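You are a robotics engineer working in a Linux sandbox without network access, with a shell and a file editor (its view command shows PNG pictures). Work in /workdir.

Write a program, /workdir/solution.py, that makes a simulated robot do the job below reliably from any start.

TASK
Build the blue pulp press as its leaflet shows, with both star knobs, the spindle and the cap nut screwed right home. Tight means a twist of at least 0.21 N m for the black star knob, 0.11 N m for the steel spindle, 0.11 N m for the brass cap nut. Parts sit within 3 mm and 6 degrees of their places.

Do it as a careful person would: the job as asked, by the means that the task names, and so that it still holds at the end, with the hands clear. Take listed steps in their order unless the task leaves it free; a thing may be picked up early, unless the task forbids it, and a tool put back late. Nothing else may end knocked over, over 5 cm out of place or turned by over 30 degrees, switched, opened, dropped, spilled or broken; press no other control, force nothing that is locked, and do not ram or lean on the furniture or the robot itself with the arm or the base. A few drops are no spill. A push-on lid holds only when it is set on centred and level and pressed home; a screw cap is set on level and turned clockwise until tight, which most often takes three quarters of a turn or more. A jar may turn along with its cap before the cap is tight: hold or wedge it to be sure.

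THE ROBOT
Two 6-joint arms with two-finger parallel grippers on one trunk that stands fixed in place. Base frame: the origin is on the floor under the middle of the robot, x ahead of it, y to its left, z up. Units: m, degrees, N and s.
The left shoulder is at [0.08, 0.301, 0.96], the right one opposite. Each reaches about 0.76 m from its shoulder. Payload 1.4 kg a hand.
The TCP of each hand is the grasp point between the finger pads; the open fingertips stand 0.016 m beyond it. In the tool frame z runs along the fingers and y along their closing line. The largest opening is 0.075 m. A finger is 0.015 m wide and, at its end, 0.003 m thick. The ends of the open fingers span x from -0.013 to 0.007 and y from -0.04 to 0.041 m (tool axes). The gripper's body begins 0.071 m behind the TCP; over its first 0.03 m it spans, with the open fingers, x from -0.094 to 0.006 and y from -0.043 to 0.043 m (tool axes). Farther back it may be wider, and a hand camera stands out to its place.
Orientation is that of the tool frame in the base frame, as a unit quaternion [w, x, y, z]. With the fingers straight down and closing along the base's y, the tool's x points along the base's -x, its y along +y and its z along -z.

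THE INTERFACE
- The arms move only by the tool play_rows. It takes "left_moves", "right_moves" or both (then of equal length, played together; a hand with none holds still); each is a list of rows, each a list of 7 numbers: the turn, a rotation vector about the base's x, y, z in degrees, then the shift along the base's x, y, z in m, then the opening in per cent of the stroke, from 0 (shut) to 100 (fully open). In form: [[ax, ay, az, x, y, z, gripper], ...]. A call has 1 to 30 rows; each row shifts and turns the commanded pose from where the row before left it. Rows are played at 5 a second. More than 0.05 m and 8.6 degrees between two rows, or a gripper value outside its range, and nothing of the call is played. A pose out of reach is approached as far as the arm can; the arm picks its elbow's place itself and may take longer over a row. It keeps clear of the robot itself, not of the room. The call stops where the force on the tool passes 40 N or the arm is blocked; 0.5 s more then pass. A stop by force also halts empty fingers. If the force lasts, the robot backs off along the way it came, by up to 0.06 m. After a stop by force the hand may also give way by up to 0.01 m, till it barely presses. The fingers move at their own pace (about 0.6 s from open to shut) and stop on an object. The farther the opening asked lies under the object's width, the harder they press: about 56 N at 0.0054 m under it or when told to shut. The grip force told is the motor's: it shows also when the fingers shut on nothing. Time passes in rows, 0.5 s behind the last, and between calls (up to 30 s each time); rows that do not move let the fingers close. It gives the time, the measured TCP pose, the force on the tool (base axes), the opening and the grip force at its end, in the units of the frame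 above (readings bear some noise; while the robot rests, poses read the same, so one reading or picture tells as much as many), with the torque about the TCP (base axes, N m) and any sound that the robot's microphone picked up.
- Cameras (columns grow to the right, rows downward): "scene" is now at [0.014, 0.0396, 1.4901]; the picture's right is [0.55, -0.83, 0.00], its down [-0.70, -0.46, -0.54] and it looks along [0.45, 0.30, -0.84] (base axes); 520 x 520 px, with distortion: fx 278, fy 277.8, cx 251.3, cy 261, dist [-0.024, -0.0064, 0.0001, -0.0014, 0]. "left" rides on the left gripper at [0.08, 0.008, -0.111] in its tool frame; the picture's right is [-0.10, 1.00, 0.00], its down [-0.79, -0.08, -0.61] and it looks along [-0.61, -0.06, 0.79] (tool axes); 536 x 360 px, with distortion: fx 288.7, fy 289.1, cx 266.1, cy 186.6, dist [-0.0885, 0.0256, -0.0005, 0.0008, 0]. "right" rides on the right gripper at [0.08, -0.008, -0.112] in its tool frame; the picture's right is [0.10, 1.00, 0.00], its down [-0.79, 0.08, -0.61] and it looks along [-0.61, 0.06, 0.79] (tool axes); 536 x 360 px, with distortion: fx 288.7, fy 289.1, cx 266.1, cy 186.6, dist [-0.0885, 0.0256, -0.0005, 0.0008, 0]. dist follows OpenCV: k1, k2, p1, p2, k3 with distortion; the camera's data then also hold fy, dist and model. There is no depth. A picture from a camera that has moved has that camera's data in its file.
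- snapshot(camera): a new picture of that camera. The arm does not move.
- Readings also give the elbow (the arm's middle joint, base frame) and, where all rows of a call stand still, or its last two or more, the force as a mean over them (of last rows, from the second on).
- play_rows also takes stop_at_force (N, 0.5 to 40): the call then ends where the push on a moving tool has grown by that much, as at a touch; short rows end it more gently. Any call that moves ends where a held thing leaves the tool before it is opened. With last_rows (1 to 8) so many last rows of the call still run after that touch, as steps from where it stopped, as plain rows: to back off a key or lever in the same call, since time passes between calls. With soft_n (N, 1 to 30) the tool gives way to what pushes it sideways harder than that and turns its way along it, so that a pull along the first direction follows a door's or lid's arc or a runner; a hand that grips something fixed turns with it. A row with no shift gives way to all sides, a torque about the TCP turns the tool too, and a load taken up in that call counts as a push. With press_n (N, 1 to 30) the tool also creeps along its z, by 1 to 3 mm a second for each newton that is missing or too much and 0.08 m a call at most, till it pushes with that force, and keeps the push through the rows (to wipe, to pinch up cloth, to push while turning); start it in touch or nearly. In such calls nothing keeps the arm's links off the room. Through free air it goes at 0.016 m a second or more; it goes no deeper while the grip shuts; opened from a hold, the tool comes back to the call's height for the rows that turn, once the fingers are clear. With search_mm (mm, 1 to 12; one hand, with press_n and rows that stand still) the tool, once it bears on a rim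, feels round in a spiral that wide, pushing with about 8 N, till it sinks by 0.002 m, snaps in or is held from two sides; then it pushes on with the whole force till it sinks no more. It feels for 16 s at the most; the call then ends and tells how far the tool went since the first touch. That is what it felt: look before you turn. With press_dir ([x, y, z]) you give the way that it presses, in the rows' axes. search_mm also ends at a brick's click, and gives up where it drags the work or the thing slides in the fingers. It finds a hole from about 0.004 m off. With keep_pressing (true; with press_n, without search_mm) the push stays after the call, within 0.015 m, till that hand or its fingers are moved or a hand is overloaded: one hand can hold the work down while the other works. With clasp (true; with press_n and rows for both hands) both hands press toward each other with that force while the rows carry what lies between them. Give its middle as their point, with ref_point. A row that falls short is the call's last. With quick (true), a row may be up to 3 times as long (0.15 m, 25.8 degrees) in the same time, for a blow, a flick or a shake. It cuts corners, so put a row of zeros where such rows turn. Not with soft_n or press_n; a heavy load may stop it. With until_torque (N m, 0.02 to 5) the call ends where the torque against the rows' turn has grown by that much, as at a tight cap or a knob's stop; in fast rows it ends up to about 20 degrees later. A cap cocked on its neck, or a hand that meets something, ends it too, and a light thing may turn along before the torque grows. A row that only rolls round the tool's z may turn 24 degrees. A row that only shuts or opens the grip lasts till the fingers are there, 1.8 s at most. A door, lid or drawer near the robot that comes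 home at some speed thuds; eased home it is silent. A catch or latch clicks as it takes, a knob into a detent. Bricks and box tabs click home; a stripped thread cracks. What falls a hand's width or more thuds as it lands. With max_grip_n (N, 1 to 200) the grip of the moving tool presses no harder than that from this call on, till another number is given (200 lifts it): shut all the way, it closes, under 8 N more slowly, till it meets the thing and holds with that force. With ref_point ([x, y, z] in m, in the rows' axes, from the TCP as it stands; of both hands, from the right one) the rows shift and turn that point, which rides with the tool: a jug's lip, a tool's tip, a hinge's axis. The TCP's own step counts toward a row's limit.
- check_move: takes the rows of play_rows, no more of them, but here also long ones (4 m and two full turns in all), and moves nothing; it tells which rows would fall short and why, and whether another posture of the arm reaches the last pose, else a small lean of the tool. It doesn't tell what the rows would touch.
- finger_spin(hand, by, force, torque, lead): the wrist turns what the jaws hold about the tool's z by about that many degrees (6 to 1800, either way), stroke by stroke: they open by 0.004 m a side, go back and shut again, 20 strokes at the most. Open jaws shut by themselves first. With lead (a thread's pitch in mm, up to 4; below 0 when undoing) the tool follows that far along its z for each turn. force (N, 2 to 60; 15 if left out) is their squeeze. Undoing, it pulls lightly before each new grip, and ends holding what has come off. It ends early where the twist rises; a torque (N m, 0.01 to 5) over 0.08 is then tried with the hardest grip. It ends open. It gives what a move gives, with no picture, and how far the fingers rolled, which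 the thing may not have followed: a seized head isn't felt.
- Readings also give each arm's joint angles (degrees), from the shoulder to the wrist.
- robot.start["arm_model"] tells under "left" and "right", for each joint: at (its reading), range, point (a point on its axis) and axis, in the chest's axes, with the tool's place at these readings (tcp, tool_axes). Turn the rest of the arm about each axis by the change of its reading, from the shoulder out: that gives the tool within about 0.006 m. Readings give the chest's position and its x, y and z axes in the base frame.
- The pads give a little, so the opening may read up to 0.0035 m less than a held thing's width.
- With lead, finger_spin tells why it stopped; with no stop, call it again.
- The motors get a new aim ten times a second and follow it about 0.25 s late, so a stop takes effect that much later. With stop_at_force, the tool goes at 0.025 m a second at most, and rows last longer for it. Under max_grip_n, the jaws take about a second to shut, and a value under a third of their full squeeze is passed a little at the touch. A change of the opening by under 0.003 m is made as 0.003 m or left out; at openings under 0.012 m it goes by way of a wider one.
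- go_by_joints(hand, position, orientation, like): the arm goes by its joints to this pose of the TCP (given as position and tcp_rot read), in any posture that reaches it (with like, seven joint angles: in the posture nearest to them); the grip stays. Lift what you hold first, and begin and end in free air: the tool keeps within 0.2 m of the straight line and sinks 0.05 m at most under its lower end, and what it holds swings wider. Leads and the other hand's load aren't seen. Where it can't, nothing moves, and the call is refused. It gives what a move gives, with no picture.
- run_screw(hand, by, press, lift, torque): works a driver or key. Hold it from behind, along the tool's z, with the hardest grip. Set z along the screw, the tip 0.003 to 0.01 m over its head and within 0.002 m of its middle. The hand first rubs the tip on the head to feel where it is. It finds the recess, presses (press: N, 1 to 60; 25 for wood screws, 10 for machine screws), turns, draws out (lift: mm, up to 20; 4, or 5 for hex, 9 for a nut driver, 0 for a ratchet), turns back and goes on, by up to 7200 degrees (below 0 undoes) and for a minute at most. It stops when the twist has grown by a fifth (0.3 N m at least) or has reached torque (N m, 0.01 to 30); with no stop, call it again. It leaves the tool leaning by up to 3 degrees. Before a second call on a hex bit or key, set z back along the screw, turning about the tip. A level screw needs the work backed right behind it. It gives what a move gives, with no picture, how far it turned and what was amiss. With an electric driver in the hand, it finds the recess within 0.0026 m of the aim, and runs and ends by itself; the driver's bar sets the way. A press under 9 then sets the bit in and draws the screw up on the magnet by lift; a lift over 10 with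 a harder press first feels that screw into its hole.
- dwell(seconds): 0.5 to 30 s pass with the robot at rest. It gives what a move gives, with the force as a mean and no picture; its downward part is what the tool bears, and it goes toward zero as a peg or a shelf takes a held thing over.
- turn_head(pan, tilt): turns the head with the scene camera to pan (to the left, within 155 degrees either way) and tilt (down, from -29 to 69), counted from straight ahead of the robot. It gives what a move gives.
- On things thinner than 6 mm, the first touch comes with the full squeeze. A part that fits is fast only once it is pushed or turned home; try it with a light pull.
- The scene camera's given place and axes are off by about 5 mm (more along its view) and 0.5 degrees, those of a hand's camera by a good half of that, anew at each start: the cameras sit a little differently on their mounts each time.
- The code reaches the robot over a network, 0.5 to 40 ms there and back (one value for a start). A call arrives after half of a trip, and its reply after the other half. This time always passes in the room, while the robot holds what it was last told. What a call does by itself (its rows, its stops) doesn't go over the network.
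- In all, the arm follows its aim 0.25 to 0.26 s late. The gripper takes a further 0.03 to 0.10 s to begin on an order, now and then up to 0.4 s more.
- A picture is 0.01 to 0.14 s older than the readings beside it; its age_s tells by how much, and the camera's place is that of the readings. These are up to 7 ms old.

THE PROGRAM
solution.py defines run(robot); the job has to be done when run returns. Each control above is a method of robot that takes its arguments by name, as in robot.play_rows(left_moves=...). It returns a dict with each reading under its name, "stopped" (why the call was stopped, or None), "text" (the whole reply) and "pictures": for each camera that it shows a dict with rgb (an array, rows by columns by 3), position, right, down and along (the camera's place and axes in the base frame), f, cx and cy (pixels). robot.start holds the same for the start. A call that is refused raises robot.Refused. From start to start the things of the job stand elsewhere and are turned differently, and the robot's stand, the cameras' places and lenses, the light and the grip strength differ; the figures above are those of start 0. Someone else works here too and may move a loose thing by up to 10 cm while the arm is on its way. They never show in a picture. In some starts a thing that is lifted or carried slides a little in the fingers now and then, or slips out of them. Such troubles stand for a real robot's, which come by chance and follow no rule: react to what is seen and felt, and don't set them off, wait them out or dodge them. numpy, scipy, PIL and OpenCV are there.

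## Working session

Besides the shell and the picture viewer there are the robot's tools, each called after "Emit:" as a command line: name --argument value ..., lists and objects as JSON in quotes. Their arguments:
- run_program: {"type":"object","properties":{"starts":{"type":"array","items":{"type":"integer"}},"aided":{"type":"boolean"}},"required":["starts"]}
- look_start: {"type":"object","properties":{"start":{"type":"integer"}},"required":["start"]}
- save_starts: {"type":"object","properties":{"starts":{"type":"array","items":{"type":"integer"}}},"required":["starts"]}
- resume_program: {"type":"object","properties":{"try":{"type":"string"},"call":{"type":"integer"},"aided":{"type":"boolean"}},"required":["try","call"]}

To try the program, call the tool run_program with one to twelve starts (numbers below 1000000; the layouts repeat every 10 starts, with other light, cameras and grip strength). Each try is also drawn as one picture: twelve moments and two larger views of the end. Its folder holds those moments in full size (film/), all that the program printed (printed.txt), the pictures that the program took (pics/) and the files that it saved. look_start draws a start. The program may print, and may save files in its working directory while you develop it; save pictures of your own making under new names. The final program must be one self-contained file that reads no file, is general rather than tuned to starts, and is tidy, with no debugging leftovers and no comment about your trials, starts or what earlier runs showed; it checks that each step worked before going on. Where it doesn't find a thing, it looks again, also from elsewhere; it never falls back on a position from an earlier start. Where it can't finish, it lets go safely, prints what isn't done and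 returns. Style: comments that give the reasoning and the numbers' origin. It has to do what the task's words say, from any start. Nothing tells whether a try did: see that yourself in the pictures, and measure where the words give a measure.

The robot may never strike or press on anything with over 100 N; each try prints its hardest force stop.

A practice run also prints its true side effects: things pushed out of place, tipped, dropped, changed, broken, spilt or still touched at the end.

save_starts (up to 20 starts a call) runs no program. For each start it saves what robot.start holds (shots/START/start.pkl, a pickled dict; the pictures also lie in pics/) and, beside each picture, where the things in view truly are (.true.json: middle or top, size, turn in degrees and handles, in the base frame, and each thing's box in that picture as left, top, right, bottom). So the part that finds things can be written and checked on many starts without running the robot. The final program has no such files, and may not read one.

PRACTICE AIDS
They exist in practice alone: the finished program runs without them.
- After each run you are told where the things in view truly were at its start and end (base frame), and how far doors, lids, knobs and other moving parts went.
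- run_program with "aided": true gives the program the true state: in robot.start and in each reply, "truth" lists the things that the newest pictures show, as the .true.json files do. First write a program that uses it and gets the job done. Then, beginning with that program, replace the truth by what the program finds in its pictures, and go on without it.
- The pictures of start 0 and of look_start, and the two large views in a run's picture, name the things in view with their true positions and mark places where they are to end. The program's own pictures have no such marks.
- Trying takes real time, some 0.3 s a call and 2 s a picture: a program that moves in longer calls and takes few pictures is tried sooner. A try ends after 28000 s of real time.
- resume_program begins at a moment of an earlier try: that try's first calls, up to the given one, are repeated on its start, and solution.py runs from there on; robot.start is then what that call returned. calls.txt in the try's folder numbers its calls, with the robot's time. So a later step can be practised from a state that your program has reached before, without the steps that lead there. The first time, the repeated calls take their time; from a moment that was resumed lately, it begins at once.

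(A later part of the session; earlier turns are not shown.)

```bash
cd /workdir && cat src/90_run.py src/20_parts.py src/60_room.py
```

```text
# ------------------------------------------------------------------------------- the job

class Job(Screwing):

    def __init__(self, robot):
        super().__init__(robot)
        self.placed, self.started = [], set()

    def order(self):
        """The parts and their seats, in the order of the leaflet."""
        hosts = {"base": self.base}
        for name, part in PARTS.items():
            if self.lacking(name):
                raise Mishap(f"a {name} is nowhere to be seen")
            # Of two like parts, each goes to the rod on its own side.
            alike = sorted(self.named(name), key=lambda t: t.T[:3, 3] @ self.base.T[:3, 0])
            for thing, place in zip(alike, part.seats):
                yield thing, Frame(place, hosts[part.host])
                hosts[name] = thing

    def hemmed_in(self, steps):
        """The parts that no hand will get at with ease, once the press has grown to their turn."""
        places, found = {thing: thing.local for thing, _ in steps}, []
        for thing, seat in steps:
            found += [thing] * int(self.holds(thing, thing.T).max() < 0.12)
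            thing.local = seat.T
        for thing, place in places.items():
            thing.local = place
        return found

    def build(self):
        steps = list(self.order())
        awkward = self.hemmed_in(steps)
        for thing, seat in steps:
            if thing in awkward:
                self.persevere(
                    lambda: thing not in self.hemmed_in(steps) or self.fetch(thing, seat),
                    thing, seat, 9)
        for thing, seat in steps:
            if not self.persevere(lambda: self.advance(thing, seat), thing, seat, 12):
                raise Mishap(f"the {thing.name} could not be fitted")
            self.placed.append(thing.name)

    def persevere(self, step, thing, seat, tries):
        """Repeats a step till it reports success, starting afresh after each mishap."""
        trouble, self.setbacks = None, 0
        for _ in range(tries):
            try:
                if trouble:
                    self.recover(thing, seat)
                    trouble = None
                if step():
                    return True
            except Mishap as mishap:
                trouble, self.setbacks = mishap, self.setbacks + 1
                print(f"{mishap}; trying again".capitalize())
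                self.note("mishap", mishap)
                if isinstance(mishap, Lost):
                    self.missing.add(mishap.thing)
        if trouble:
            self.recover(thing, seat)
        return False

    def fetch(self, thing, seat):
        """Moves a part to a handier place before its turn. Tells whether that is all that
        can be done for it now."""
        place, host = seat.local, PARTS[thing.name].host
        while host != "base":       # its hosts are not in their places yet
            place, host = PARTS[host].seats[0] @ place, PARTS[host].host
        carry = self.plan(thing, Frame(place, self.base), early=True)
        if carry:
            self.take(carry)
            self.set_down(carry)
            return True
        pull = self.plan_rake(thing)
        if pull:
            self.rake(thing, pull)
        return not pull

    def advance(self, thing, seat):
        """One carry, and the screwing if it was the last. Tells whether the part is home."""
        if thing not in self.started:
            carry = self.plan(thing, seat)
            if carry is None:
                pull = not thing.parent and self.plan_rake(thing)
                if not pull:
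                    raise Lost(thing, f"no hand gets at the {thing.name}")
                self.rake(thing, pull)
                return False
            self.take(carry)
            if carry.stop is not None:
                self.set_down(carry)
                return False
            self.insert(carry, seat)
            self.started.add(thing)
        if PARTS[thing.name].thread:
            self.screw(thing, seat)
        return True

    def free_hand(self, arm, seat):
        """Gets a hand out of a tight spot, and notices if it has lost its part."""
        thing, rise = arm.held, 0.04
        if thing:
            arm.play([], 4)     # fingers that have lost their part take a moment to shut
        if thing and arm.opening < arm.gripped / 2:
            thing.attach(None)
            arm.held = None
            self.missing.add(thing)
        elif thing and near_seat(thing, seat):
            rise = max(PARTS[thing.name].entry * MM + 0.02 - height(thing, seat), 0.01)
        if not arm.held and arm.asked == 0:
            arm.grip(arm.opening + 0.012)
        if self.clearance(arm, arm.q[None], arm.riders())[0] < ROOMY - MM:
            arm.rise(rise)

    def recover(self, part, seat):
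        """Empties the hands, and looks for whatever is not where it was thought to be."""
        for arm in self.arms:
            self.free_hand(arm, seat)
        for arm in self.arms:
            if arm.held:
                self.park(self.other(arm))
                try:
                    self.check_hold(arm)
                except Mishap:
                    self.missing.add(arm.held)
                aside = self.plan(arm.held, seat, self.carry)
                if aside is None:
                    raise Mishap(f"there is no room to put the {arm.held.name} down")
                self.set_down(aside)
        while self.missing:
            thing = min(self.missing, key=self.things.index)
            self.started.discard(thing)
            if not (thing is part and near_seat(thing, seat) and self.find_at_seat(thing, seat)):
                self.find_again(thing)
            elif self.sits(thing, seat, PARTS[thing.name].thread * MM):
                self.settle(thing, seat, PARTS[thing.name].thread * MM)
                self.started.add(thing)
            self.missing.discard(thing)

    def finish(self):
        """Leaves the hands empty and clear, and says what isn't done."""
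        for arm in self.arms:
            for _ in range(3):
                try:
                    self.let_go(arm)
                    self.draw_back()
                    self.park(arm)
                    break
                except Mishap as mishap:
                    print(f"While clearing away: {mishap}")
        wanted = collections.Counter({name: len(part.seats) for name, part in PARTS.items()})
        undone = list((wanted - collections.Counter(self.placed)).elements())
        print("Not done: " + ", ".join(undone) if undone else "The press is built.")

    def let_go(self, arm):
        """Lowers what a hand still holds till something bears it, and opens the fingers."""
        while arm.held:
            before = arm.hand.T[2, 3]
            with contextlib.suppress(Halted):
                arm.move(arm.line(shift(z=-0.015) @ arm.hand.T), 0.2, free=False)
            if before - arm.hand.T[2, 3] < 0.008:
                self.release(arm, None, 0.05)
        if arm.asked == 0:
            arm.grip(arm.opening + 0.012)


def run(robot):
    job = Job(robot)
    try:
        job.survey()
        job.build()
    except Mishap as mishap:
        print(f"Gave up: {mishap}")
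    finally:
        job.finish()


# ------------------------------------------------------------------------ the press
# Sizes in mm, measured in close pictures of the parts. Each part's origin is the middle
# of its underside as it sits in the press. The base's x runs through both rods and its
# tongue points along -y.

RODS = (-75, 75)
ROD_TOP = 176
CUP_RING = -82.4

SHAPES = {
    "base": Shape(
        Prism(0, 11.5, box(-97.7, 97.7, -53.7, 53.7, 18), seen="bt"),
        Prism(0, 11.5, box(-30.8, 30.8, -112.7, 0, 18), seen="bt"),
        Tube(11.5, 16.8, 24.5, 22.4, at=at(y=CUP_RING), seen="o"),
        Tube(11.5, 46, 39.2, top=30.3, seen="bs"),
        Tube(46, 52.5, 48.4, seen=""),
        Tube(46, 61, 51.7, 48.2, seen="btos"),
        *[Tube(11.5, 62, 15.4, top=11.9, at=at(x)) for x in RODS],
        *[Tube(62, ROD_TOP, 4, at=at(x), seen="ts") for x in RODS]),
    "cup": Shape(Tube(1.4, 32.4, 20, 19.9, top=23, seen="btos"), Tube(0, 2, 19, seen="")),
    "dish": Shape(
        Tube(0, 21.6, 46, 43, seen="btos"), Tube(0, 4, 43, seen="t"), Tube(4, 13, 3, seen="s"),
        Tube(45, 74.8, 6.8, 3.2, at=at(z=7.7) @ turn("x", 90), seen="tos"),
        *[Prism(4, 12, box(35, 43, -4, 4), at=turn("z", a), seen="")
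          for a in (45, 135, 225, 315)]),
    "disc": Shape(Tube(0, 14, 29, 4.1)),
    "basket": Shape(Tube(0, 60, 34, 31)),
    "ram": Shape(Tube(0, 8, 30), Tube(8, 60, 10.6)),
    "pillar": Shape(Tube(0, 80, 10, 5.3)),
    "yoke": Shape(
        Prism(0, 18, box(-66, -10, -10, 10), seen="bt"),
        Prism(0, 18, box(10, 66, -10, 10), seen="bt"),
        Tube(0, 18, 17.9, 8, seen="bts"), Tube(18, 22, 13, 9, seen="btos"),
        *[Tube(0, 18, 14.9, 4.5, at=at(x)) for x in RODS]),
    "knob": Shape(
        Prism(7, 21, rounded([(10.8 * np.sin(a), -10.8 * np.cos(a))
                              for a in np.radians(range(0, 360, 72))], 5.7)),
        Tube(0, 7, 9, seen="bs"), Tube(20.5, 21, 4, seen="t")),
    "spindle": Shape(
        Tube(0, 2, 4.8, top=6.4, seen="b"), Tube(2, 36.2, 6.5, seen="s"), Tube(36.2, 51.6, 14.2),
        Tube(51.6, 74.4, 4.9, seen="ts"), Tube(74.4, 86, 2.8, seen="ts")),
    "wheel": Shape(Tube(0.5, 7.5, 40, 31), Tube(0, 23.7, 13.1, 5.4, seen="tos")),
    "nut": Shape(Tube(0, 12, 12.5), Tube(12, 15.8, 11.1, top=9, seen="s"),
                 Tube(15.8, 19.6, 9, top=3, seen="s")),
    "holder": Shape(
        Prism(0, 7.5, box(-26, 26, -75, 75, 6), seen="bt"),
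        Tube(7.5, 47, 14, 8, at=at(y=52), seen="btos"),
        *[Tube(7.5, 30, 3.5, at=at(y=y), seen="") for y in (-4, -54)]),
    "leaflet": Shape(
        Prism(-8, 0, box(-213, 213, -5, 320), at=at(z=6) @ turn("x", 56), seen=""),
        Outline([(-213, 100, 0), (-213, 0, 0), (213, 0, 0), (213, 100, 0)],
                at=at(z=6) @ turn("x", 52))),
}


class Part(NamedTuple):
    """How a part is held and where it goes; lengths in mm."""
    pinch: float        # height at which the fingers take it
    width: float        # its width there
    squeeze: float      # N
    weight: float       # N, from its size and material
    host: str           # the part that guides it to its place
    seats: list         # that place, in the host's frame
    entry: float        # height over the seat at which the host begins to guide it
    play: float         # how far off centre it still goes in
    turns: int = 0      # how many turned positions look and fit alike; 0 for a round part
    thread: float = 0   # height over the seat at which it stops sliding and must be turned
    pitch: float = 0
    tight: float = 0    # N m, as the task asks


# In the order of the leaflet.
PARTS = {
    "cup": Part(24, 45, 12, 0.2, "base", [at(y=CUP_RING, z=11.5)], 5.3, 2),
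    "dish": Part(16, 6, 40, 0.8, "base", [at(z=52.5)], 8.5, 2, turns=1),
    "disc": Part(12.5, 58, 25, 0.3, "dish", [at(z=4)], 9, 1),
    "basket": Part(48, 68, 25, 0.8, "dish", [at(z=4)], 14, 1),
    "ram": Part(54, 21, 30, 0.3, "basket", [at(z=14)], 46, 1),
    "pillar": Part(60, 20, 30, 0.5, "base", [at(x, z=62) for x in RODS], ROD_TOP - 62, 1.3),
    "yoke": Part(15, 36, 40, 0.8, "base", [at(z=142)], ROD_TOP - 142, 0.8, turns=2),
    "knob": Part(15.5, 32, 20, 0.2, "base", [at(x, z=160) for x in RODS], ROD_TOP - 160, 1,
                 thread=7.5, pitch=1.25, tight=0.21),
    "spindle": Part(46, 29, 30, 0.8, "yoke", [at(z=-10.2)], 32.2, 1,
                    thread=11.4, pitch=2, tight=0.11),
    "wheel": Part(21, 26, 30, 0.4, "spindle", [at(z=52)], 34, 1),
    "nut": Part(14, 25, 20, 0.3, "spindle", [at(z=76)], 10, 1, thread=6, pitch=1, tight=0.11),
}


# ------------------------------------------------------------ finding a way through the room

LOWEST_FLOOR = -4 * MM      # the table's height is known better than any thing's place
ROOMY = 0.025       # clearance on the way: at speed the hand strays by a good centimetre
PARKED = np.array([0, -35, 100, 80, 90, 0.0])   # folded over the shoulder, out of all views


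class Room:
    """What stands where, and how the arms get about between it."""

    def __init__(self, robot):
        self.robot = robot
        self.arms = [Arm(robot, name) for name in SIDES]
        self.head = Frame(camera_pose(robot.start["pictures"]["scene"]))
        self.things, self.clutter, self.fences = [], None, []
        self.missing = set()        # things that are not where they are thought to be
        self.bench = None           # points where there is sure to be table
        self.table = 0.74           # a usual table; the first pictures measure it
        self.floor = ROD_TOP * MM   # till it is surveyed, things this high may stand anywhere
        self.dice = np.random.default_rng(0)

    def note(self, *what):
        pass

    def other(self, arm):
        return self.arms[arm is self.arms[0]]

    def look(self, arm=None):
        """A picture from an arm's hand, or else from the head."""
        name = arm.name if arm else "scene"
        picture = self.robot.snapshot(camera=name)["pictures"][name]
        return View(picture, Frame(arm.mount, arm.hand) if arm else self.head,
                    *self.in_the_way(arm))

    def in_the_way(self, looking):
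        hands, balls = [TRUNK], [np.zeros((0, 4))]
        for arm in self.arms:
            hands.append(Thing("hand", hand_shape(arm.opening), np.eye(4), arm.hand))
            if arm is not looking:
                centres, radii = arm.balls(arm.q)
                balls.append(np.c_[centres, radii + 3 * MM])
        return hands, np.concatenate(balls)

    def clearance(self, *args, **options):
        return self.rooms(*args, **options).min((1, 2))

    def rooms(self, arm, Q, riders, ignore=(), alone=False):
        """At each of the joint angles Q, the room of each of the arm's balls, up to ROOMY:
        over the floor, and to all else."""
        centres, radii = arm.balls(Q, riders)
        P, r = centres.reshape(-1, 3), np.tile(radii, len(Q))
        over_floor, room = np.minimum(
            P[:, 2] - self.table - r - [[self.floor], [LOWEST_FLOOR]], ROOMY)
        for thing in self.things + [TRUNK]:
            if thing is not arm.held and thing not in ignore:
                T, shape = thing.T, thing.shape
                near = norm(P - carried(T, shape.centre)) < shape.radius + r + room
                if near.any():
                    room[near] = np.minimum(
                        room[near], shape.distance(carried(inverse(T), P[near])) - r[near])
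        for outward, bottles, wall in self.fences:
            out = P @ outward + r
            over = P[:, 2] - r - self.table - 0.1
            room = np.minimum(room, np.minimum(wall - out, np.maximum(bottles - out, over)))
        if self.clutter:
            low = P[:, 2] - r < self.clutter.maxes[2] + ROOMY
            room[low] = np.minimum(room[low], self.clutter.query(
                P[low], distance_upper_bound=0.08)[0] - r[low] - 5 * MM)
        if not alone:
            # 20 mm more for the other arm, or the robot would take avoiding action itself.
            other = self.other(arm)
            C, R = other.balls(other.q, finger_balls(other.opening)[::3])
            near = (np.abs(P - P.clip(C.min(0), C.max(0))).max(1) < r + 0.09)
            room[near] = np.minimum(room[near], (cdist(P[near], C) - R).min(1) - r[near] - 0.02)
        return np.stack([over_floor, room], 1).reshape(len(Q), len(radii), 2)

    def route(self, arm, goal, roomy):
        """Corners of a clear path to the joint angles `goal`, or None. Detours are drawn at
        random, upwards and towards the shoulder only: no picture vouches for the far side."""
        riders, ends = arm.riders(), np.array([arm.q, goal])
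        tips = arm.pose(ends)[:, :3, 3]
        # Near an end in a tight spot, the room has only to grow with the distance. But nothing
        # may come closer than 3 mm that is not so close already.
        tight = self.rooms(arm, ends, riders)
        tight = np.minimum(tight, np.maximum(tight.min(1, keepdims=True), 6 * MM)) - 3 * MM

        def clear(Q):
            growth = 12 * roomy * np.maximum(cdist(arm.pose(Q)[:, :3, 3], tips) - 0.03, 0)
            need = np.minimum((tight + growth[..., None, None]).min(1), roomy - MM)
            return (self.rooms(arm, Q, riders) >= need).all((1, 2))

        def passable(a, b):
            n = 3 + int(np.abs(b - a) @ [0.5, 0.5, 0.4, 0.25, 0.2, 0.15] / 0.7)
            Q = np.linspace(a, b, n)
            return clear(Q[2::5]).all() and clear(Q).all()

        def shortest(Q):
            Q = np.r_[ends, Q]
            length, checked = cdist(*[Q * [1, 1, 0.8, 0.5, 0.4, 0.3]] * 2) + 3, set()
            while (before := dijkstra(length, indices=0, return_predecessors=True)[1])[1] >= 0:
                nodes = [1]
                while nodes[0] != 0:
                    nodes.insert(0, before[nodes[0]])
                for a, b in zip(nodes, nodes[1:]):
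                    if (a, b) not in checked and not passable(Q[a], Q[b]):
                        length[a, b] = length[b, a] = np.inf
                        break
                    checked.add((a, b))
                else:
                    return list(Q[nodes[1:]])
            return None

        if tight[1].min() < -5 * MM:
            return None
        if passable(*ends):
            return [goal]
        n = 400
        shares = self.dice.uniform(-0.6, 1.6, (n, 1)).clip(0, 1)
        T = arm.pose(ends[0] + shares * (ends[1] - ends[0]))
        swing = turn("z", bearing(T[:, :3, 3] - shoulder(arm.side)))[:, :3, :3]
        step = self.dice.uniform([-1, -0.4, -0.1], [0.1, 0.4, 1], (n, 3))
        step *= self.dice.uniform(0.03, 0.3, (n, 1))
        T[:, :3, 3] += (swing @ step[..., None])[..., 0]
        over_ends = shift(z=np.array([0.03, 0.06, 0.1, 0.14, 0.18]))[:, None] @ arm.pose(ends)
        Q = arm.joints(np.r_[over_ends.reshape(-1, 4, 4), T])
        Q = Q[arm.leeway(Q) > 4]
        Q = Q[clear(Q)]
        if arm.held and len(Q):
            # A part may slip at any time, so detours over the table come first.
            spots = carried(arm.pose(Q) @ arm.held.local, arm.held.shape.centre)[:, :2]
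            Q = Q[np.argsort(cdist(spots, self.bench[:, :2]).min(1) > 0.015, kind="stable")]
        folded = [PARKED + [q[0], 0, 0, 0, 0, 0] for q in ends]
        return shortest(Q[:24]) or shortest(np.r_[Q[:60], folded])

    def travel(self, arm, goal, insist=True):
        """Goes to the joint angles `goal`, the slower the less room there is. Tells whether
        there was a way."""
        arm.stand = arm.usual_stand
        arm.renew()
        corners = arm.leeway(goal) > 0 and self.route(arm, goal, ROOMY)
        if not corners and insist and self.park(self.other(arm)):
            corners = self.route(arm, goal, ROOMY)
        if not corners and (insist or goal is PARKED):
            corners = arm.leeway(goal) > -2 and self.route(arm, goal, ROOMY / 2)
        if not corners and insist:
            raise Mishap(f"no clear way for the {arm.name} arm")
        if corners and arm.asked and not arm.held:
            arm.rebase()
        for corner in corners or ():
            Q = np.linspace(arm.q, corner, 13)[1:]
            pace = np.clip(self.clearance(arm, Q, arm.riders()) / ROOMY,
                           0.3, 0.7 if arm.held else 1)
            last = corner is corners[-1] and goal is not PARKED
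            arm.move(Q, pace, free=last, rest=3 * last)
        return bool(corners)

    def park(self, arm):
        """Folds an arm away; tells whether it moved."""
        return np.abs(arm.q - PARKED).max() > 5 and self.travel(arm, PARKED, insist=False)

    def draw_back(self, rise=0.04):
        """Lifts any hand that is close to something."""
        for arm in self.arms:
            if self.clearance(arm, arm.q[None], arm.riders())[0] < ROOMY - MM:
                arm.rise(rise)

    def vantages(self, arm, target, near, far, n=12000):
        """Random clear joint angles from which the hand's camera faces a point, with the
        cameras' poses. The point lies above the fingertips in the picture, or between them."""
        draw = lambda low, high: self.dice.uniform(low, high, n)
        heading = bearing(target - shoulder(arm.side)) + draw(-80, 80)
        T = (turn("z", heading) @ turn("y", -draw(-20, 65)) @ turn("x", draw(-15, 15)) @ DOWN)
        up = draw(-0.1, 0.45)
        ray = unit(np.c_[draw(-1, 1) * np.where(up > 0.25, 0.35, 0.08), -up, np.ones(n)])
        T[:, :3, 3] = target - (T @ arm.mount @ shift(*(ray.T * draw(near, far))))[:, :3, 3]
        Q = arm.joints(T)
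        Q = Q[(arm.leeway(Q) > 6) & (Q[:, 1] > PARKED[1] - 10)][:1000]
        Q = Q[self.clearance(arm, Q, arm.riders()) >= ROOMY - MM][:400]
        return Q, arm.pose(Q) @ arm.mount

    def share_in_view(self, arm, cameras, P):
        """For each pose of a hand's camera, the share of the points that it would show past
        its own fingers. The picture spans 40 degrees to each side and 30 upwards."""
        C = carried(inverse(cameras), P).reshape(-1, 3)
        shown = (np.abs(C[:, :2]) < C[:, 2:] * [0.85, 0.58]).all(1)
        shown[shown] = ~hand_shape(arm.opening).hides(carried(arm.mount, C[shown]),
                                                      arm.mount[:3, 3])
        return shown.reshape(len(cameras), len(P)).mean(1)
```

```bash
cd /workdir && cat src/70_survey.py
```

```text
# ------------------------------------------------------ getting to know robot and table

def persistent(look):
    """A look that is cut short is tried twice more; its vantage is drawn anew each time."""
    @functools.wraps(look)
    def again(self, *args, **options):
        for _ in range(2):
            try:
                return look(self, *args, **options)
            except Halted as mishap:
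                print(f"{mishap}; looking from elsewhere".capitalize())
                self.draw_back()
        return look(self, *args, **options)
    return again


class Survey(Room):
    """Finds the base, measures the robot's own errors against it, then finds the parts."""

    def find_base(self):
        pan, tilt = self.robot.start["head pan, tilt"]
        for more in (0, 25, -25):
            if more:
                self.robot.turn_head(pan=pan + more, tilt=tilt)
            view = self.look()
            chart = Chart([view], shift(0.48, 0, self.table), (0.8, 1.4))
            for T in chart.candidates("base", np.eye(4), range(-180, 180, 5), 3):
                base = Thing("base", SHAPES["base"], T)
                found = fit([view], [base], [base], {base: spread((0, 0, 3), (5, 5, 10))},
                            (4, 3, 3, 2, 2))[0]
                if found[base] > 0.5 and chart.colour_share(base, []) > 0.6:
                    self.base, self.things, self.table = base, [base], T[2, 3]
                    self.guess = base.T
                    self.fence_in(carried(base.T, [[-0.35, 0, 0], [0.35, 0, 0]]))
                    return view
        raise Mishap("the base is nowhere to be seen")

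    def fence_in(self, P):
        """Only the room between the parts and the arms is known to be free. To the sides of
        it there may be bottles (0.1 m high), and farther out a wall."""
        self.fences = []
        for outward in np.outer((-1, 1), self.base.T[:3, 0]):
            parts = (P @ outward).max()
            parked = [arm.balls(PARKED, finger_balls(WIDEST)) for arm in self.arms]
            arms = max((centres @ outward + radii).max() for centres, radii in parked)
            self.fences.append((outward, parts + 0.07, max(parts + 0.11, arms + 0.04)))

    def fit_mount(self, arm, views):
        """The camera's true place on the hand, from where its pictures show the fingers."""
        camera, copies = Frame(arm.mount), [copy.copy(view) for view in views]
        for view in copies:
            view.camera, view.hands, view.balls = camera, [], view.balls[:0]
        fingers = Thing("fingers", finger_outlines(arm.side, arm.opening), np.eye(4))
        fit(copies, [fingers], [], {camera: spread(0.3, 4)}, (16, 16, 12, 12, 8, 8, 5, 5, 3, 2, 2))
        arm.mount = camera.T
        for view in views:
            seen_from = view.camera.T
            view.camera.local = arm.mount
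            view.camera.parent.T = seen_from @ inverse(arm.mount)

    @persistent
    def sight_base(self, arm, visited):
        """Takes a picture of the whole base from a posture unlike those visited, and finds
        from it where the hand truly is. The readings may be 6 degrees off at first."""
        centre = carried(self.base.T, [0, -0.02, 0.04])
        Q, cameras = self.vantages(arm, centre, 0.22, 0.55)
        if len(Q) == 0:
            raise Mishap(f"the {arm.name} hand gets no view of the base")
        distance = norm(cameras[:, :3, 3] - centre)
        merit = self.share_in_view(arm, cameras, carried(self.base.T, self.base.shape.skin[::9]))
        merit = merit ** 3 / distance ** 2
        if visited:
            merit *= cdist(Q * [2, 1, 1, 1, 1, 0.5],
                           np.array(visited) * [2, 1, 1, 1, 1, 0.5]).min(1)
        self.travel(arm, Q[merit.argmax()])
        view, hand = self.look(arm), arm.hand
        right, down, along = view.camera.T[:3, :3].T
        eye, aim = view.eye - hand.T[:3, 3], centre - hand.T[:3, 3]
        for step, n in ((0.5, 12), (0.3, 3)):
            hunt([view], [self.base], self.things, hand, twist_grid(
                (turning(right, step, eye), n), (turning(down, step, eye), n),
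                (turning(unit(aim - eye), 3 * step, eye), 2)))
        found, _, doubt = fit([view], [self.base], self.things, {hand: spread(2, 12)})
        return view, found[self.base], doubt[hand]

    def solve_offsets(self, sightings):
        """The arms' errors and the base's pose that explain all sightings of the base best.
        The sizes expected of them were measured against the level table; flexing leaves
        about 0.6 mm and 0.15 degrees that none of them explains."""
        taken = [(self.arms.index(arm), angles, inverse(self.base.T) @ view.camera.parent.T,
                  np.linalg.inv(np.linalg.cholesky(doubt + spread(0.15, 0.6) ** 2)))
                 for arm, angles, view, doubt in sightings]

        def errors(x):
            offsets = x[:12].reshape(2, 6) * [1.3, 0.8, 0.8, 1.8, 1.8, 1.8]
            askew = x[12:24].reshape(2, 6) @ spread((0.4, 0.4, 0), (6, 6, 2)) - [0, 1.1, 0, 0, 0, 0]
            seats = [shift(*shoulder(arm.side)) for arm in self.arms]
            stands = [nudged(T, twist) @ inverse(T) for T, twist in zip(seats, askew)]
            base = nudged(self.guess, spread((0, 0, 1), (10, 10, 8))[:, 2:] @ x[24:])
            return offsets, stands, base

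        def misfit(x):
            offsets, stands, base = errors(x)
            return np.concatenate([x] + [
                weight @ gap(base @ seen,
                             stands[i] @ tool_pose(self.arms[i].side, angles + offsets[i]))
                for i, angles, seen, weight in taken])

        x = least_squares(misfit, np.zeros(28), loss="soft_l1", f_scale=2).x
        offsets, stands, self.base.T = errors(x)
        self.table = self.base.T[2, 3]
        for (_, _, view, _), (_, _, seen, _) in zip(sightings, taken):
            view.camera.parent.T = self.base.T @ seen
        for arm, offset, stand in zip(self.arms, offsets, stands):
            arm.offset, arm.stand, arm.usual_stand = offset, stand, stand
            arm.renew()
        return misfit(x)

    def calibrate(self):
        """Six good sightings for each arm; returns their pictures."""
        sightings = []
        for arm in self.arms:
            visited, views = [], []
            while len(views) < 6:
                if len(visited) == 12:
                    raise Mishap(f"the {arm.name} hand gets no clear picture of the base")
                view, found, doubt = self.sight_base(arm, visited)
                visited.append(arm.q)
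                if found > 0.5:
                    views.append(view)
                    sightings.append((arm, arm.q - arm.offset, view, doubt))
                    self.fit_mount(arm, views)
                    self.solve_offsets(sightings)
            self.park(arm)
        return [view for _, _, view, _ in sightings]

    @persistent
    def glance(self, point, span=0.12, earlier=(), floor=ROD_TOP * MM):
        """A picture of the table for `span` round a point, from as near and as steeply above
        as the nearer arm gets, and from elsewhere than the `earlier` pictures. While parts
        are still unaccounted for, the arm stays `floor` over the table."""
        arm = min(self.arms, key=lambda a: norm(shoulder(a.side) - point))
        self.park(self.other(arm))
        arm.asked, self.floor = WIDEST, min(self.floor, floor)
        Q, cameras = self.vantages(arm, point, 0.09 + 1.3 * span, 0.5, 30000)
        if len(Q) == 0:
            raise Mishap(f"the {arm.name} hand gets no view of the table")
        x, y = grid(*[np.linspace(-span, span, 7)] * 2)
        P, eyes = point + np.c_[x, y, 0 * x + 0.01], cameras[:, :3, 3]
        merit = self.share_in_view(arm, cameras, P) ** 2
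        merit *= (eyes - point)[:, 2] / norm(eyes - point) ** 3
        for view in earlier:
            merit *= np.minimum(norm(unit(eyes - point) - unit(view.eye - point)), 0.6)
        best = np.argsort(-merit)[:30]
        merit = [merit[k] * in_sight(P, eyes[k], self.things, np.zeros((0, 4))).mean() ** 2
                 for k in best]
        self.travel(arm, Q[best[np.argmax(merit)]])
        return self.place_view(self.look(arm))

    def find_leaflet(self, views):
        """The board that carries the leaflet leans behind the press. Its drawings would pass
        for parts, and the hands must stay off it."""
        board = Thing("leaflet", SHAPES["leaflet"], self.base.T @ shift(y=0.2))
        known, back = [self.base, board], self.base.T[:3, 1]
        hunt(views, [board], known, board,
             twist_grid((sliding(back, 3), 30), (turning(UP, 0.7), 25)))
        hunt(views, [board], known, board,
             twist_grid((sliding(board.T[:3, 0], 2), 100), (sliding(back, 2), 2)))
        found = fit(views, [board], known, {board: spread((0, 0, 1), (5, 5, 0))}, (4, 3, 2))[0]
        if found[board] > 0.5:
            self.things.append(board)

    def likeness(self, thing, views):
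        """Lays a thing on the pictures that show it best; tells how well it fits them."""
        known = [t for t in self.things if t is not thing] + [thing]
        best = sorted(views, key=lambda v: -v.edges(thing, known)[3].sum())[:5]
        fit(best, [thing], known, {thing: spread((0, 0, 8), (4, 4, 0))}, (4, 3, 2, 2))
        # Each picture may be off by a mm, which would cost a small part half of its edges.
        mounts = {view.camera: view.camera.local for view in best}
        found, in_view, _ = fit(best, [thing], known, dict.fromkeys(mounts, spread(0, 1)),
                                (3, 2, 2))
        for camera, mount in mounts.items():
            camera.local = mount
        return found[thing] * (in_view[thing] > 15)

    def named(self, name):
        return [t for t in self.things if t.name == name]

    def vacant(self, thing):
        """Whether a thing could lie there: in front of the leaflet, and not inside another."""
        behind = any(carried(inverse(t.T), thing.T[:3, 3])[1] > 0.02 for t in self.named("leaflet"))
        return not behind and not any(overlap(thing, other) for other in self.things)

    def spot(self, name, chart, tumbles=()):
        """The part that a chart shows, or None. Even a faint part shows over half of its
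        edges, and chance matches seldom reach that, unless it may also have tumbled."""
        if name == "spindle":
            return self.spot_spindle(chart)
        matches = [(0.45, None)]
        for tilt in (0, *tumbles):
            yaws = range(0, 360, 6) if tilt % 180 else YAWS.get(name, [0])
            guesses = [Thing(name, SHAPES[name], T)
                       for T in chart.candidates(name, resting(name, tilt), yaws, 12)]
            for thing in list(filter(self.vacant, guesses))[:4]:
                merit = self.likeness(thing, chart.views) - 0.04 * (tilt > 0)
                merit *= min(chart.colour_share(thing, self.things) / 0.5, 1)
                matches += [(merit, thing)] * self.vacant(thing)
        self.note("spot", name, [(round(lean(t.T)), m) for m, t in matches[1:]])
        return max(matches, key=lambda match: match[0])[1]

    def match_spindle(self, views, point, reach, expected=None):
        """The spindle's best pose within `reach` mm of a point on the table, and its merit.
        It may lie on the table or on the holder's plate, or stand in the holder's socket.
        One picture may mistake its ends by a merit of 1 or 2, so an `expected` axis gets 3."""
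        others, holders = [t for t in self.things if t.name != "spindle"], self.named("holder")
        cues = [steel_cues(view, others, point) for view in views]

        def best(poses, moves):
            merits = sum(spindle_merits(v, c, others, poses, moves) for v, c in zip(views, cues))
            if expected is not None:
                merits -= 3 * (poses[:, None, :3, 2] @ expected < 0.95)
            i, j = np.unravel_index(merits.argmax(), merits.shape)
            return merits[i, j], Thing("spindle", SHAPES["spindle"], shift(*moves[j]) @ poses[i])

        def lying(point, reach, step, yaws):
            x, y = grid(*[np.arange(-reach, reach + step / 2, step) * MM] * 2)
            moves = np.c_[x, y, 0 * x]
            for holder in holders:
                under = carried(inverse(holder.T), point + moves + 3 * MM * UP)
                moves[holder.shape.distance(under) < 0, 2] = 7.5 * MM
            return best(shift(*point) @ turn("z", yaws) @ LYING, moves)

        rough = lying(point, reach, 2 + reach // 20, np.arange(0, 360, 9))[1].T @ inverse(LYING)
        matches = [lying(np.r_[rough[:2, 3], point[2]], 3, 0.75,
                         bearing(rough[:3, 0]) + np.arange(-8, 9, 2))]
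        for socket in (holder.T @ at(y=52, z=10) for holder in holders):
            if norm(socket[:3, 3] - point) < 0.04:
                matches.append(best(socket[None], np.zeros((1, 3))))
        return max(matches, key=lambda match: match[0])

    def spot_spindle(self, chart):
        """From afar it is no more than a glint. So the glints are ranked by the pictures at
        hand, and then looked at closely from three sides."""
        points = [(T @ inverse(LYING))[:3, 3]
                  for T in chart.candidates("spindle", LYING, range(0, 180, 6), 10)
                  if self.vacant(Thing("spindle", SHAPES["spindle"], T))]
        guesses, seen, best = [], [], (10, None)
        for point in points + [carried(t.T, [0, 0.052, 0]) for t in self.named("holder")]:
            ring = point + Tube.ring(0.04, 0.015)[0][::10]
            views = sorted(chart.views, key=lambda v: v.shows(ring, self.things).mean() ** 2
                           * (point - v.eye)[2] / norm(v.eye - point) ** 3)
            guesses.append(self.match_spindle(views[:2], point, 24))
        self.note("glints", [round(m, 1) for m, _ in guesses])
        for _, guess in sorted(guesses, key=lambda guess: -guess[0]):
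            point = spot_under(guess, self.table)
            if best[0] < 16 and len(seen) < 5 and all(norm(point - p) > 0.02 for p in seen):
                seen.append(point)
                views = [self.glance(point, 0.07, floor=0.075)]
                merit, thing = self.match_spindle(views, point, 24)
                if merit > 2.5:
                    for _ in range(2):
                        views.append(self.glance(spot_under(thing, self.table), 0.07, views, 0.075))
                    merit, thing = self.match_spindle(views, point, 24)
                self.note("spindle", views, [thing], merit)
                crowded = any(overlap(thing, t) for t in self.things if t.name != "holder")
                if merit > best[0] and not crowded:
                    best = merit, thing
        return best[1]

    def chart(self, views, origin, size, boldly=False):
        """What is known is left out of the pictures. But the spindle may lie on the holder,
        and a part that is still missing may stand in front of the leaflet's drawings."""
        kept = ("holder", "leaflet") if boldly else ("holder",)
        return Chart(views, origin, size, [t for t in self.things if t.name not in kept])

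    def find_clutter(self, views):
        """Other things on the table: where all pictures see a colour that no known part has."""
        chart = Chart(views, self.base.T, (1.3, 0.5), self.things)
        solid, points = True, [np.array([[0, 0, 0.0]])]
        for z in range(8, 140, 16):
            solid = solid & (chart.layer(z, "vivid") > 0.8)
            i, j = np.nonzero(cv2.erode(np.uint8(solid), np.ones((3, 3)))[::2, ::2])
            points += [chart.place(2 * i, 2 * j, (z + more) * MM)[:, :3, 3] for more in (0, 16)]
        self.clutter = cKDTree(np.concatenate(points))

    def place_view(self, view):
        """Corrects a hand's picture by the things that are known."""
        known = [t for t in self.things if t.name not in ("leaflet", "spindle")]
        if known:
            hand, (right, down, _) = view.camera.parent, view.camera.T[:3, :3].T
            hunt([view], known, self.things, hand,
                 twist_grid((sliding(right, 1.2), 5), (sliding(down, 1.2), 5)))
            fit([view], known, self.things, {hand: spread(0.4, 3)}, (6, 4, 3, 2))
        return view

    def overview(self, earlier=()):
        """Pictures of the table on both sides of the press, and behind it if it's not the
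        first time."""
        places = [(x, y) for x in (-0.25, 0.27) for y in (-0.1, 0.1)]
        if earlier:
            places = (places + [(-0.06, 0.1), (0.06, 0.1)]) + self.dice.uniform(-0.04, 0.04, (6, 2))
        return [self.glance(carried(self.base.T, [x, y, 0]), earlier=earlier[-6:])
                for x, y in places]

    @contextlib.contextmanager
    def wary_of(self, thing):
        """While a thing may be anywhere on the table, the arms stay above its height."""
        floor, self.floor = self.floor, min(2 * thing.shape.radius, ROD_TOP * MM) - ROOMY / 2
        try:
            yield
        finally:
            self.floor = floor

    def find_again(self, thing):
        """Finds a thing that has been moved or dropped; what rides on it goes along."""
        group = [t for t in self.things if thing in t.chain()]
        last = spot_under(thing, self.table)
        self.things = [t for t in self.things if t not in group]
        try:
            with self.wary_of(thing):
                found = self.search(thing.name, last)
        finally:
            self.things += group
        thing.parent, thing.local = None, found.T
        self.extent = np.r_[self.extent, [thing.T[:3, 3]]]
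        self.fence_in(self.extent)

    def search(self, name, point):
        """Looks round a point from two or three sides, then all over the table."""
        views = [self.glance(point)]
        for wide in (False, False, True, True):
            views += self.overview(views) if wide else [self.glance(point, earlier=views)]
            region = (self.base.T, TABLE) if wide else (shift(*point), (0.34, 0.34))
            for boldly in (False, True):
                found = self.spot(name, self.chart(views, *region, boldly), TUMBLES.get(name, ()))
                self.note("again", views[-1:], [found or self.base], bool(found))
                if found:
                    return found
        raise Mishap(f"the {name} is nowhere to be seen")

    def survey(self):
        for arm in self.arms:
            self.park(arm)
        views = [self.find_base()] + self.calibrate()
        fit(views[:1], [self.base], self.things, {self.head: spread(0.5, 5)})
        views += self.overview()
        self.find_leaflet(views)
        for attempt in range(6):
            # Each round leaves out what the ones before have found: the faintest parts come last.
            self.spot_all(BOLD_PARTS, views, attempt % 2)
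            self.spot_all(("cup", "pillar"), views, attempt % 2)
            if not any(self.lacking(name) for name in PARTS if name != "spindle"):
                break
            if attempt % 2:
                views += self.overview(views)
        self.find_clutter(views)
        for attempt in range(3):
            if self.lacking("spindle"):
                views += self.overview(views) if attempt else []
                self.spot_all(["spindle"], views)
        self.stake_out()
        return views  # dev

    def spot_all(self, names, views, boldly=False):
        """Adds those of the named things that are lacking and that the pictures show."""
        lacking = [name for name in names for _ in range(self.lacking(name))]
        chart = lacking and self.chart(views, self.base.T, TABLE, boldly)
        for name in lacking:
            self.things += filter(None, [self.spot(name, chart)])

    def lacking(self, name):
        return (len(PARTS[name].seats) if name in PARTS else 1) - len(self.named(name))

    def stake_out(self):
        """Between the parts' places there is sure to be table to put things down on."""
        self.extent = np.array([t.T[:3, 3] for t in self.things if t.name != "leaflet"])
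        x, y = grid(*[np.arange(-0.5, 0.5, 0.01)] * 2)
        P = carried(self.base.T, np.c_[x, y, 0 * x])
        sides = ConvexHull(self.extent[:, :2]).equations
        self.bench = P[(P[:, :2] @ sides[:, :2].T + sides[:, 2]).max(1) < 0]
        self.fence_in(self.extent)
        self.floor = LOWEST_FLOOR


UP = np.array([0, 0, 1.0])
LYING = at(z=14.5) @ turn("y", 90) @ at(z=-44)      # the spindle, balanced on its collar
YAWS = dict(knob=range(0, 72, 12), dish=range(0, 360, 10), yoke=range(0, 180, 5),
            holder=range(0, 360, 5), base=range(0, 360, 5))
# The tilts at which a part may come to rest after a fall, from its outline; first on its side.
TUMBLES = dict(cup=(84.5, 180), basket=(90,), ram=(110.5,), pillar=(90,),
               knob=(90, 180, 43), nut=(90,))
BOLD_PARTS = ("yoke", "holder", "ram", "wheel", "knob", "nut", "dish", "basket", "disc")
TABLE = (0.9, 0.48)     # the region round the press that is searched for parts


def resting(name, tilt):
    """The pose of a part that is tipped over so far, with its middle over the origin."""
    T, shape = turn("x", -tilt), SHAPES[name]
    middle = carried(T, shape.centre * UP)
    return shift(*-middle[:2], -carried(T, shape.skin)[:, 2].min()) @ T


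def spot_under(thing, table):
    return np.r_[carried(thing.T, thing.shape.centre)[:2], table]


def overlap(a, b):
    inside = b.shape.distance(carried(inverse(b.T) @ a.T, a.shape.skin)) < -1 * MM
    apart = norm(carried(a.T, a.shape.centre) - carried(b.T, b.shape.centre))
    return inside.mean() > 0.1 or (apart < 15 * MM and "holder" not in (a.name, b.name))
```

```bash
cd /workdir && cat start0/pics/000_left.json; echo; cat src/30_kinematics.py | head -120; cat dev/log.py; cat build.py
```

```text
{"position": [0.1595, 0.322, 1.1344], "right": [0.1222, 0.9925, -0.0038], "down": [0.7835, -0.0941, 0.6143], "along": [0.6094, -0.0781, -0.7891], "f": 288.7, "cx": 266.1, "cy": 186.6, "fy": 289.1, "dist": [-0.0885, 0.0256, -0.0005, 0.0008, 0], "model": "radial", "age_s": 0.074}


# ----------------------------------------------------------------------- the arms' build
# From robot.start["arm_model"]. Of the seven joints that are read, the third never moves;
# the other six are: swing, shoulder, elbow, and the wrist's pitch, yaw and roll.
# `side` is 1 for the left arm and -1 for the right, its mirror image.

SIDES = {"left": 1, "right": -1}
LOWEST = np.array([-148, -88, 2, -88, 2, -118.0])
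HIGHEST = np.array([173, 118, 175, 88, 178, 118.0])
UPPER_ARM, FOREARM, WRIST = 0.264, np.hypot(0.245, 0.06), 0.074
CROOK = np.degrees(np.arctan2(0.06, 0.245))     # the elbow's reading with the arm straight
TOOL = shift(0.044, 0, 0.1663)                  # the TCP, from where yaw and roll axes meet
STIFFNESS = np.radians([80, 80, 80, 10, 10, 10])    # N m a degree, from force against lag
DOWN = turn("y", 180)                           # fingers down, camera towards -x
WIDEST = 0.075


def shoulder(side):
    return np.array([0.06, 0.3 * side, 0.96])


def links(side, q):
    """The frames that follow the six joints. Each link lies along its frame's z."""
    q = np.moveaxis(q, -1, 0)
    swing = shift(*shoulder(side)) @ turn("z", -side * q[0])
    upper = swing @ shift(0.02) @ turn("y", q[1])
    fore = upper @ shift(z=UPPER_ARM) @ turn("y", q[2] - CROOK)
    pitch = fore @ shift(z=FOREARM) @ turn("y", q[3] + CROOK)
    yaw = pitch @ shift(z=WRIST) @ turn("x", -side * (q[4] - 90))
    return swing, upper, fore, pitch, yaw, yaw @ turn("z", -side * q[5])


def tool_pose(side, q):
    return links(side, q)[5] @ TOOL


def jacobian(side, q, point=None):
    """The tool's twist (at `point`, else at the TCP) for one degree of each joint."""
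    frames = links(side, q)
    point = (frames[5] @ TOOL)[:3, 3] if point is None else point
    columns = []
    for T, axis, sign in zip(frames, (2, 1, 1, 1, 0, 2), (-side, 1, 1, 1, -side, -side)):
        w = sign * T[:3, axis]
        columns.append(np.r_[w, np.radians(np.cross(w, point - T[:3, 3]))])
    return np.array(columns).T


def joints_for(side, T):
    """Joint angles for a tool pose, elbow up. Out of reach, the arm comes out straight."""
    x, z = T[..., :3, 0], T[..., :3, 2]
    wrist = (T @ inverse(TOOL))[..., :3, 3] - shoulder(side)
    swing = turn("z", bearing(wrist))
    out, across = swing[..., :3, 0], swing[..., :3, 1]
    pitch = np.arctan2((z * out).sum(-1), z[..., 2]) % (2 * np.pi)
    a = norm(wrist[..., :2]) - 0.02 - WRIST * np.sin(pitch)
    b = wrist[..., 2] - WRIST * np.cos(pitch)
    bend = np.arccos(np.clip((a * a + b * b - UPPER_ARM ** 2 - FOREARM ** 2)
                             / (2 * UPPER_ARM * FOREARM), -1, 1))
    lift = np.arctan2(a, b) - np.arctan2(FOREARM * np.sin(bend),
                                         UPPER_ARM + FOREARM * np.cos(bend))
    yaw = np.arccos(np.clip(-side * (z * across).sum(-1), -1, 1))
    x0 = (swing @ turn("y", np.degrees(pitch)))[..., :3, 0]
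    roll = -side * np.arctan2((np.cross(x0, x) * z).sum(-1), (x0 * x).sum(-1))
    lift, bend, pitch, yaw, roll = np.degrees([lift, bend, pitch, yaw, roll])
    return np.stack([-side * bearing(wrist), lift, bend + CROOK,
                     pitch - lift - bend - CROOK, yaw, roll], -1)


def attainable(q):
    """The nearest angles that the robot is sure to accept as an aim."""
    return np.clip(q, np.maximum(LOWEST + 0.5, [-180, -180, CROOK + 6, -180, -180, -180]),
                   HIGHEST - 0.5)


def leeway(q):
    """Degrees to the nearest joint limit. An elbow within 10 degrees of straight counts as
    one, for there the robot's own solution strays, and so does a wrist near gimbal lock."""
    low = np.maximum(LOWEST, [-180, -180, CROOK + 10, -180, 15, -180])
    high = np.minimum(HIGHEST, [180, 180, 180, 180, 165, 180])
    return np.minimum(q - low, high - q).min(-1)


# The hand in its tool frame, in mm, measured in pictures. A finger is a wedge; its sections
# are (z, back edge's x, thickness), and its front face lies at x = 7.
FINGER = [(16, -6, 3), (-12, -30, 7.5), (-54, -67, 25), (-70, -80, 25)]
# The left hand's finger outlines as its camera sees them, y counted from each pad's face.
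FINGER_OUTLINES = {
    -1: [(-38, -1.1, -22.4), (-5.6, 0.6, 13.9), (5.7, 0, 16.3), (7.1, -2.2, 15.7),
         (7.1, -7.1, -11.6), (6.9, -24.8, -53.4), (7, -24.7, -61)],
    1: [(-29.8, 1, -13.6), (-5.9, 0.2, 14.9), (5.5, 0.6, 17.1), (6.8, 2.9, 16.5),
        (7.2, 7.6, -11.7), (6.5, 24, -49.2), (4.7, 25.3, -66)]}


def hand_shape(opening):
    """Fingers and rail, for what they hide."""
    solids = [Prism(-90, -66, box(-94, 8, -50, 50), seen="")]
    for sign in (-1, 1):
        for pair in zip(FINGER, FINGER[1:]):
            solids.append(Hull([(x, sign * y, z) for z, back, thick in pair
                                for x in (back - 1, 8) for y in (0, thick + 1)],
                               shift(y=sign * opening / 2)))
    return Shape(*solids)


def finger_outlines(side, opening):
    return Shape(*[Outline(np.array(line) * [1, side, 1], shift(y=sign * side * opening / 2))
                   for sign, line in FINGER_OUTLINES.items()])


def finger_balls(opening):
    balls = []
    for z in (14, 7, -1, -11, -23, -37, -51, -63):
        back, thick = (np.interp(-z, [-f[0] for f in FINGER], [f[i] for f in FINGER])
                       for i in (1, 2))
        r = max(thick / 2, 2)
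        for x in np.linspace(back + r, 7 - r, 3 if z > 5 else 4):
            balls += [(x, sign * (opening / MM / 2 + r), z, r) for sign in (-1, 1)]
    return np.array(balls) * MM

import pickle, time, traceback, re, resource
np.set_printoptions(suppress=True,precision=2,linewidth=170)
class Done(Exception):pass
LIMIT=[3600]
class Tap:
    def __init__(s,robot):
        s.r=robot;s.start=robot.start;s.Refused=robot.Refused;s.calls=[];s.truth={};s.last=robot.start;s.t0=time.time();s.note(robot.start)
    def note(s,r):
        T=r.get('truth') or []
        s.now=T
        for t in T: s.truth[(t['name'],tuple(np.round(t['centre'],3)))]=t
    def __getattr__(s,n):
        if n.startswith('__'): raise AttributeError(n)
        f=getattr(s.r,n)
        def g(**k):
            if time.time()-s.t0>LIMIT[0]: LIMIT[0]+=200;raise Done('wall limit')
            r=f(**k);s.note(r)
            if 't' in r and 'left_position' in r:s.last=r
            s.calls.append((n,k,{a:b for a,b in r.items() if a not in('pictures',)}))
            odd=[l for l in r.get('text','').split('\n') if re.search('sound|heard|thud|crack|click',l)]
            if r.get('stopped') or odd or 'out of reach' in r.get('text',''): say('   !',n,r.get('stopped'),odd,r.get('sound'),[(r.get(a+'_moment'),r.get(a+'_ft_force')) for a in SIDES if a+'_moves' in k])
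            return r
        return g
    def __reduce__(s): return (dict,())
MOVES=[]
_move=Arm.move
def move(self,corners,pace=1.0,free=True,*a,**k):
    q0=self.q.copy();r=_move(self,corners,pace,free,*a,**k)
    MOVES.append(dict(arm=self.name,q0=q0,goal=np.array(corners[-1]),q=self.q.copy(),aim=self.aim.copy(),read=self.reading.copy(),way=self.way.copy(),free=free,held=self.held and self.held.name,rest=k.get('rest',3),pace=pace));return r
Arm.move=move
def _gs(s): return {k:v for k,v in s.__dict__.items() if k!='slope'}
def _ss(s,d): s.__dict__.update(d);s.slope=slopes(s.rgb)
View.__getstate__=_gs;View.__setstate__=_ss
class Pk(pickle.Pickler):
    def persistent_id(s,o):
        if isinstance(o,Shape):
            for k,v in SHAPES.items():
                if v is o:return 'S'+k
        if o is TRUNK:return 'T'
        if isinstance(o,Tap):return 'R'
    def reducer_override(s,o):
        if isinstance(o,type) and o.__name__ in globals() and globals()[o.__name__] is o and o.__module__==Shape.__module__: return (eval,("__import__('builtins').SOL['%s']"%o.__name__,))
        return NotImplemented
import builtins;builtins.SOL=globals()
def dump(o,f):
    with open(f,'wb') as h: Pk(h).dump(o)
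LOGF=open('dev.txt','w')
def say(*a): print(*a,file=LOGF,flush=True)
import os
os.makedirs('my',exist_ok=True)
def overlay(v,subjects,things,sc=2,gamma=0.8):
    im=cv2.resize((255*(v.rgb/255.)**gamma).astype(np.uint8),None,fx=sc,fy=sc,interpolation=cv2.INTER_CUBIC)
    for t in subjects:
        P,uv,n,sh=v.edges(t,things)
        if not len(P):continue
        d,w=v.match(uv,n,2)
        for p,ok in zip(uv,(abs(d)<1)&(w>0.1)):
            x,y=((p+.5)*sc-.5).round().astype(int);im[y:y+2,x:x+2]=(0,255,0) if ok else (255,0,0)
    return im
NOTE=[0]
def fmt(x):
    if isinstance(x,np.ndarray) and x.shape==(6,): return str((x*[1,1,1,1e3,1e3,1e3]).round(1))
    if isinstance(x,(float,np.floating)): return '%.4f'%x if abs(x)<.1 else '%.2f'%x
    if isinstance(x,(tuple,list)): return ' '.join(map(fmt,x))
    return str(x)
def note(s,kind,*a):
    if a and (isinstance(a[0],View) or isinstance(a[0],list) and isinstance(a[0][0],View)):
        V=a[0] if isinstance(a[0],list) else [a[0]];S=a[1] if isinstance(a[1],list) else [a[1]];NOTE[0]+=1
        for i,v in enumerate(V): cv2.imwrite('my/%03d_%d.jpg'%(NOTE[0],i),overlay(v,S,s.things)[:,:,::-1])
        dump(dict(kind=kind,views=V,subjects=S,things=s.things,truth=s.robot.now,arms=s.arms),'my/%03d.pkl'%NOTE[0])
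        a=('#%d'%NOTE[0],)+a[2:]
        if S[-1].parent in [x.hand for x in s.arms] and S[-1].name in PARTS: a+=('inhand',(carried(S[-1].local,[0,0,PARTS[S[-1].name].pinch*MM])*1e3).round(1),np.degrees(np.arctan2(-S[-1].local[0,2],-S[-1].local[2,2])).round(1))
    say('[%d]'%(len(s.robot.calls)+s.robot.base),kind,fmt(a))
Room.note=note
Tap.base=0
_trim=Arm.trim
def trim(s,goal,slack,point=np.zeros(3),*aa,**k):
    o=[];p=s.play
    def play(*a,**k):
        p(*a,**k);o.append((gap(s.hand.T@shift(*point),goal@shift(*point))[3:]*1e3).round(1).tolist())
    o.append((gap(s.hand.T@shift(*point),goal@shift(*point))[3:]*1e3).round(1).tolist())
    s.play=play
    try: r=_trim(s,goal,slack,point,*aa,**k)
    finally: del s.play
    say('   trim',str(o[:-1]).replace(' ','').replace('],[',' '),'rot',gap(s.hand.T,goal)[:3].round(1));return r
Arm.trim=trim
def checkpoint(s,tag):
    n=len(s.robot.calls)+s.robot.base;dump(s,'my/at%d.pkl'%n);say('== checkpoint',tag,n,'t',s.robot.last['t'],'wall',round(time.time()-s.robot.t0),'cpu',round(time.process_time()),'MB',resource.getrusage(0).ru_maxrss//1000)
class Up(pickle.Unpickler):
    def persistent_load(s,k): return SHAPES[k[1:]] if k[0]=='S' else TRUNK if k=='T' else s.R
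def restore(R,f):
    u=Up(open(f,'rb'));u.R=R;R.base=int(f.split('/at')[1][:-4]);return u.load()
def truth_of(s,name):
    return [(t['centre'],t.get('yaw'),t.get('tilt')) for t in s.robot.now if t['name'].endswith(name)]
START=int(os.getcwd().split('start')[-1].split('/')[0]) if 'start' in os.getcwd() else -1
say('start',START,os.getcwd())
def true_pose(s,name):
    """truth of the newest pictures, in the program's frame"""
    T=list(s.robot.truth.values());b=[t for t in T if t['name'].endswith('base')][-1];t=[t for t in T if t['name'].endswith(name)][-1]
    TB=shift(*b['centre'][:2],.74)@turn('z',b['yaw']+0.)@at(y=29.5);c=np.array(t['centre'])
    P=shift(*c)@turn('z',t.get('yaw',0)+0.)@turn('y',-t['tilt'])@at(z=-43)
    return s.base.T@inverse(TB)@P
"""build.py [dev file ...]: joins src/ (and dev files) into solution.py"""
import glob,sys,os
def source(): return ''.join(open(f).read() for f in sorted(glob.glob('/workdir/src/*.py')))
def clean():
    s=source().replace("    def note(self, *what):\n        pass\n\n","")
    return ''.join(l for l in s.splitlines(True) if not l.lstrip().startswith('self.note(') and not l.rstrip().endswith('# dev'))
if __name__=='__main__':
    s=(source() if sys.argv[1:] else clean())+''.join('\n\n'+open(f).read() for f in sys.argv[1:])
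    compile(s,'solution.py','exec');open('/workdir/solution.py','w').write(s);print(len(s.split('\n')),'lines')
    os.makedirs('/tmp/chk',exist_ok=True);os.system('cd /tmp/chk && python3 -c "import runpy;runpy.run_path(\'/workdir/solution.py\');print(\'imports\')"')
```

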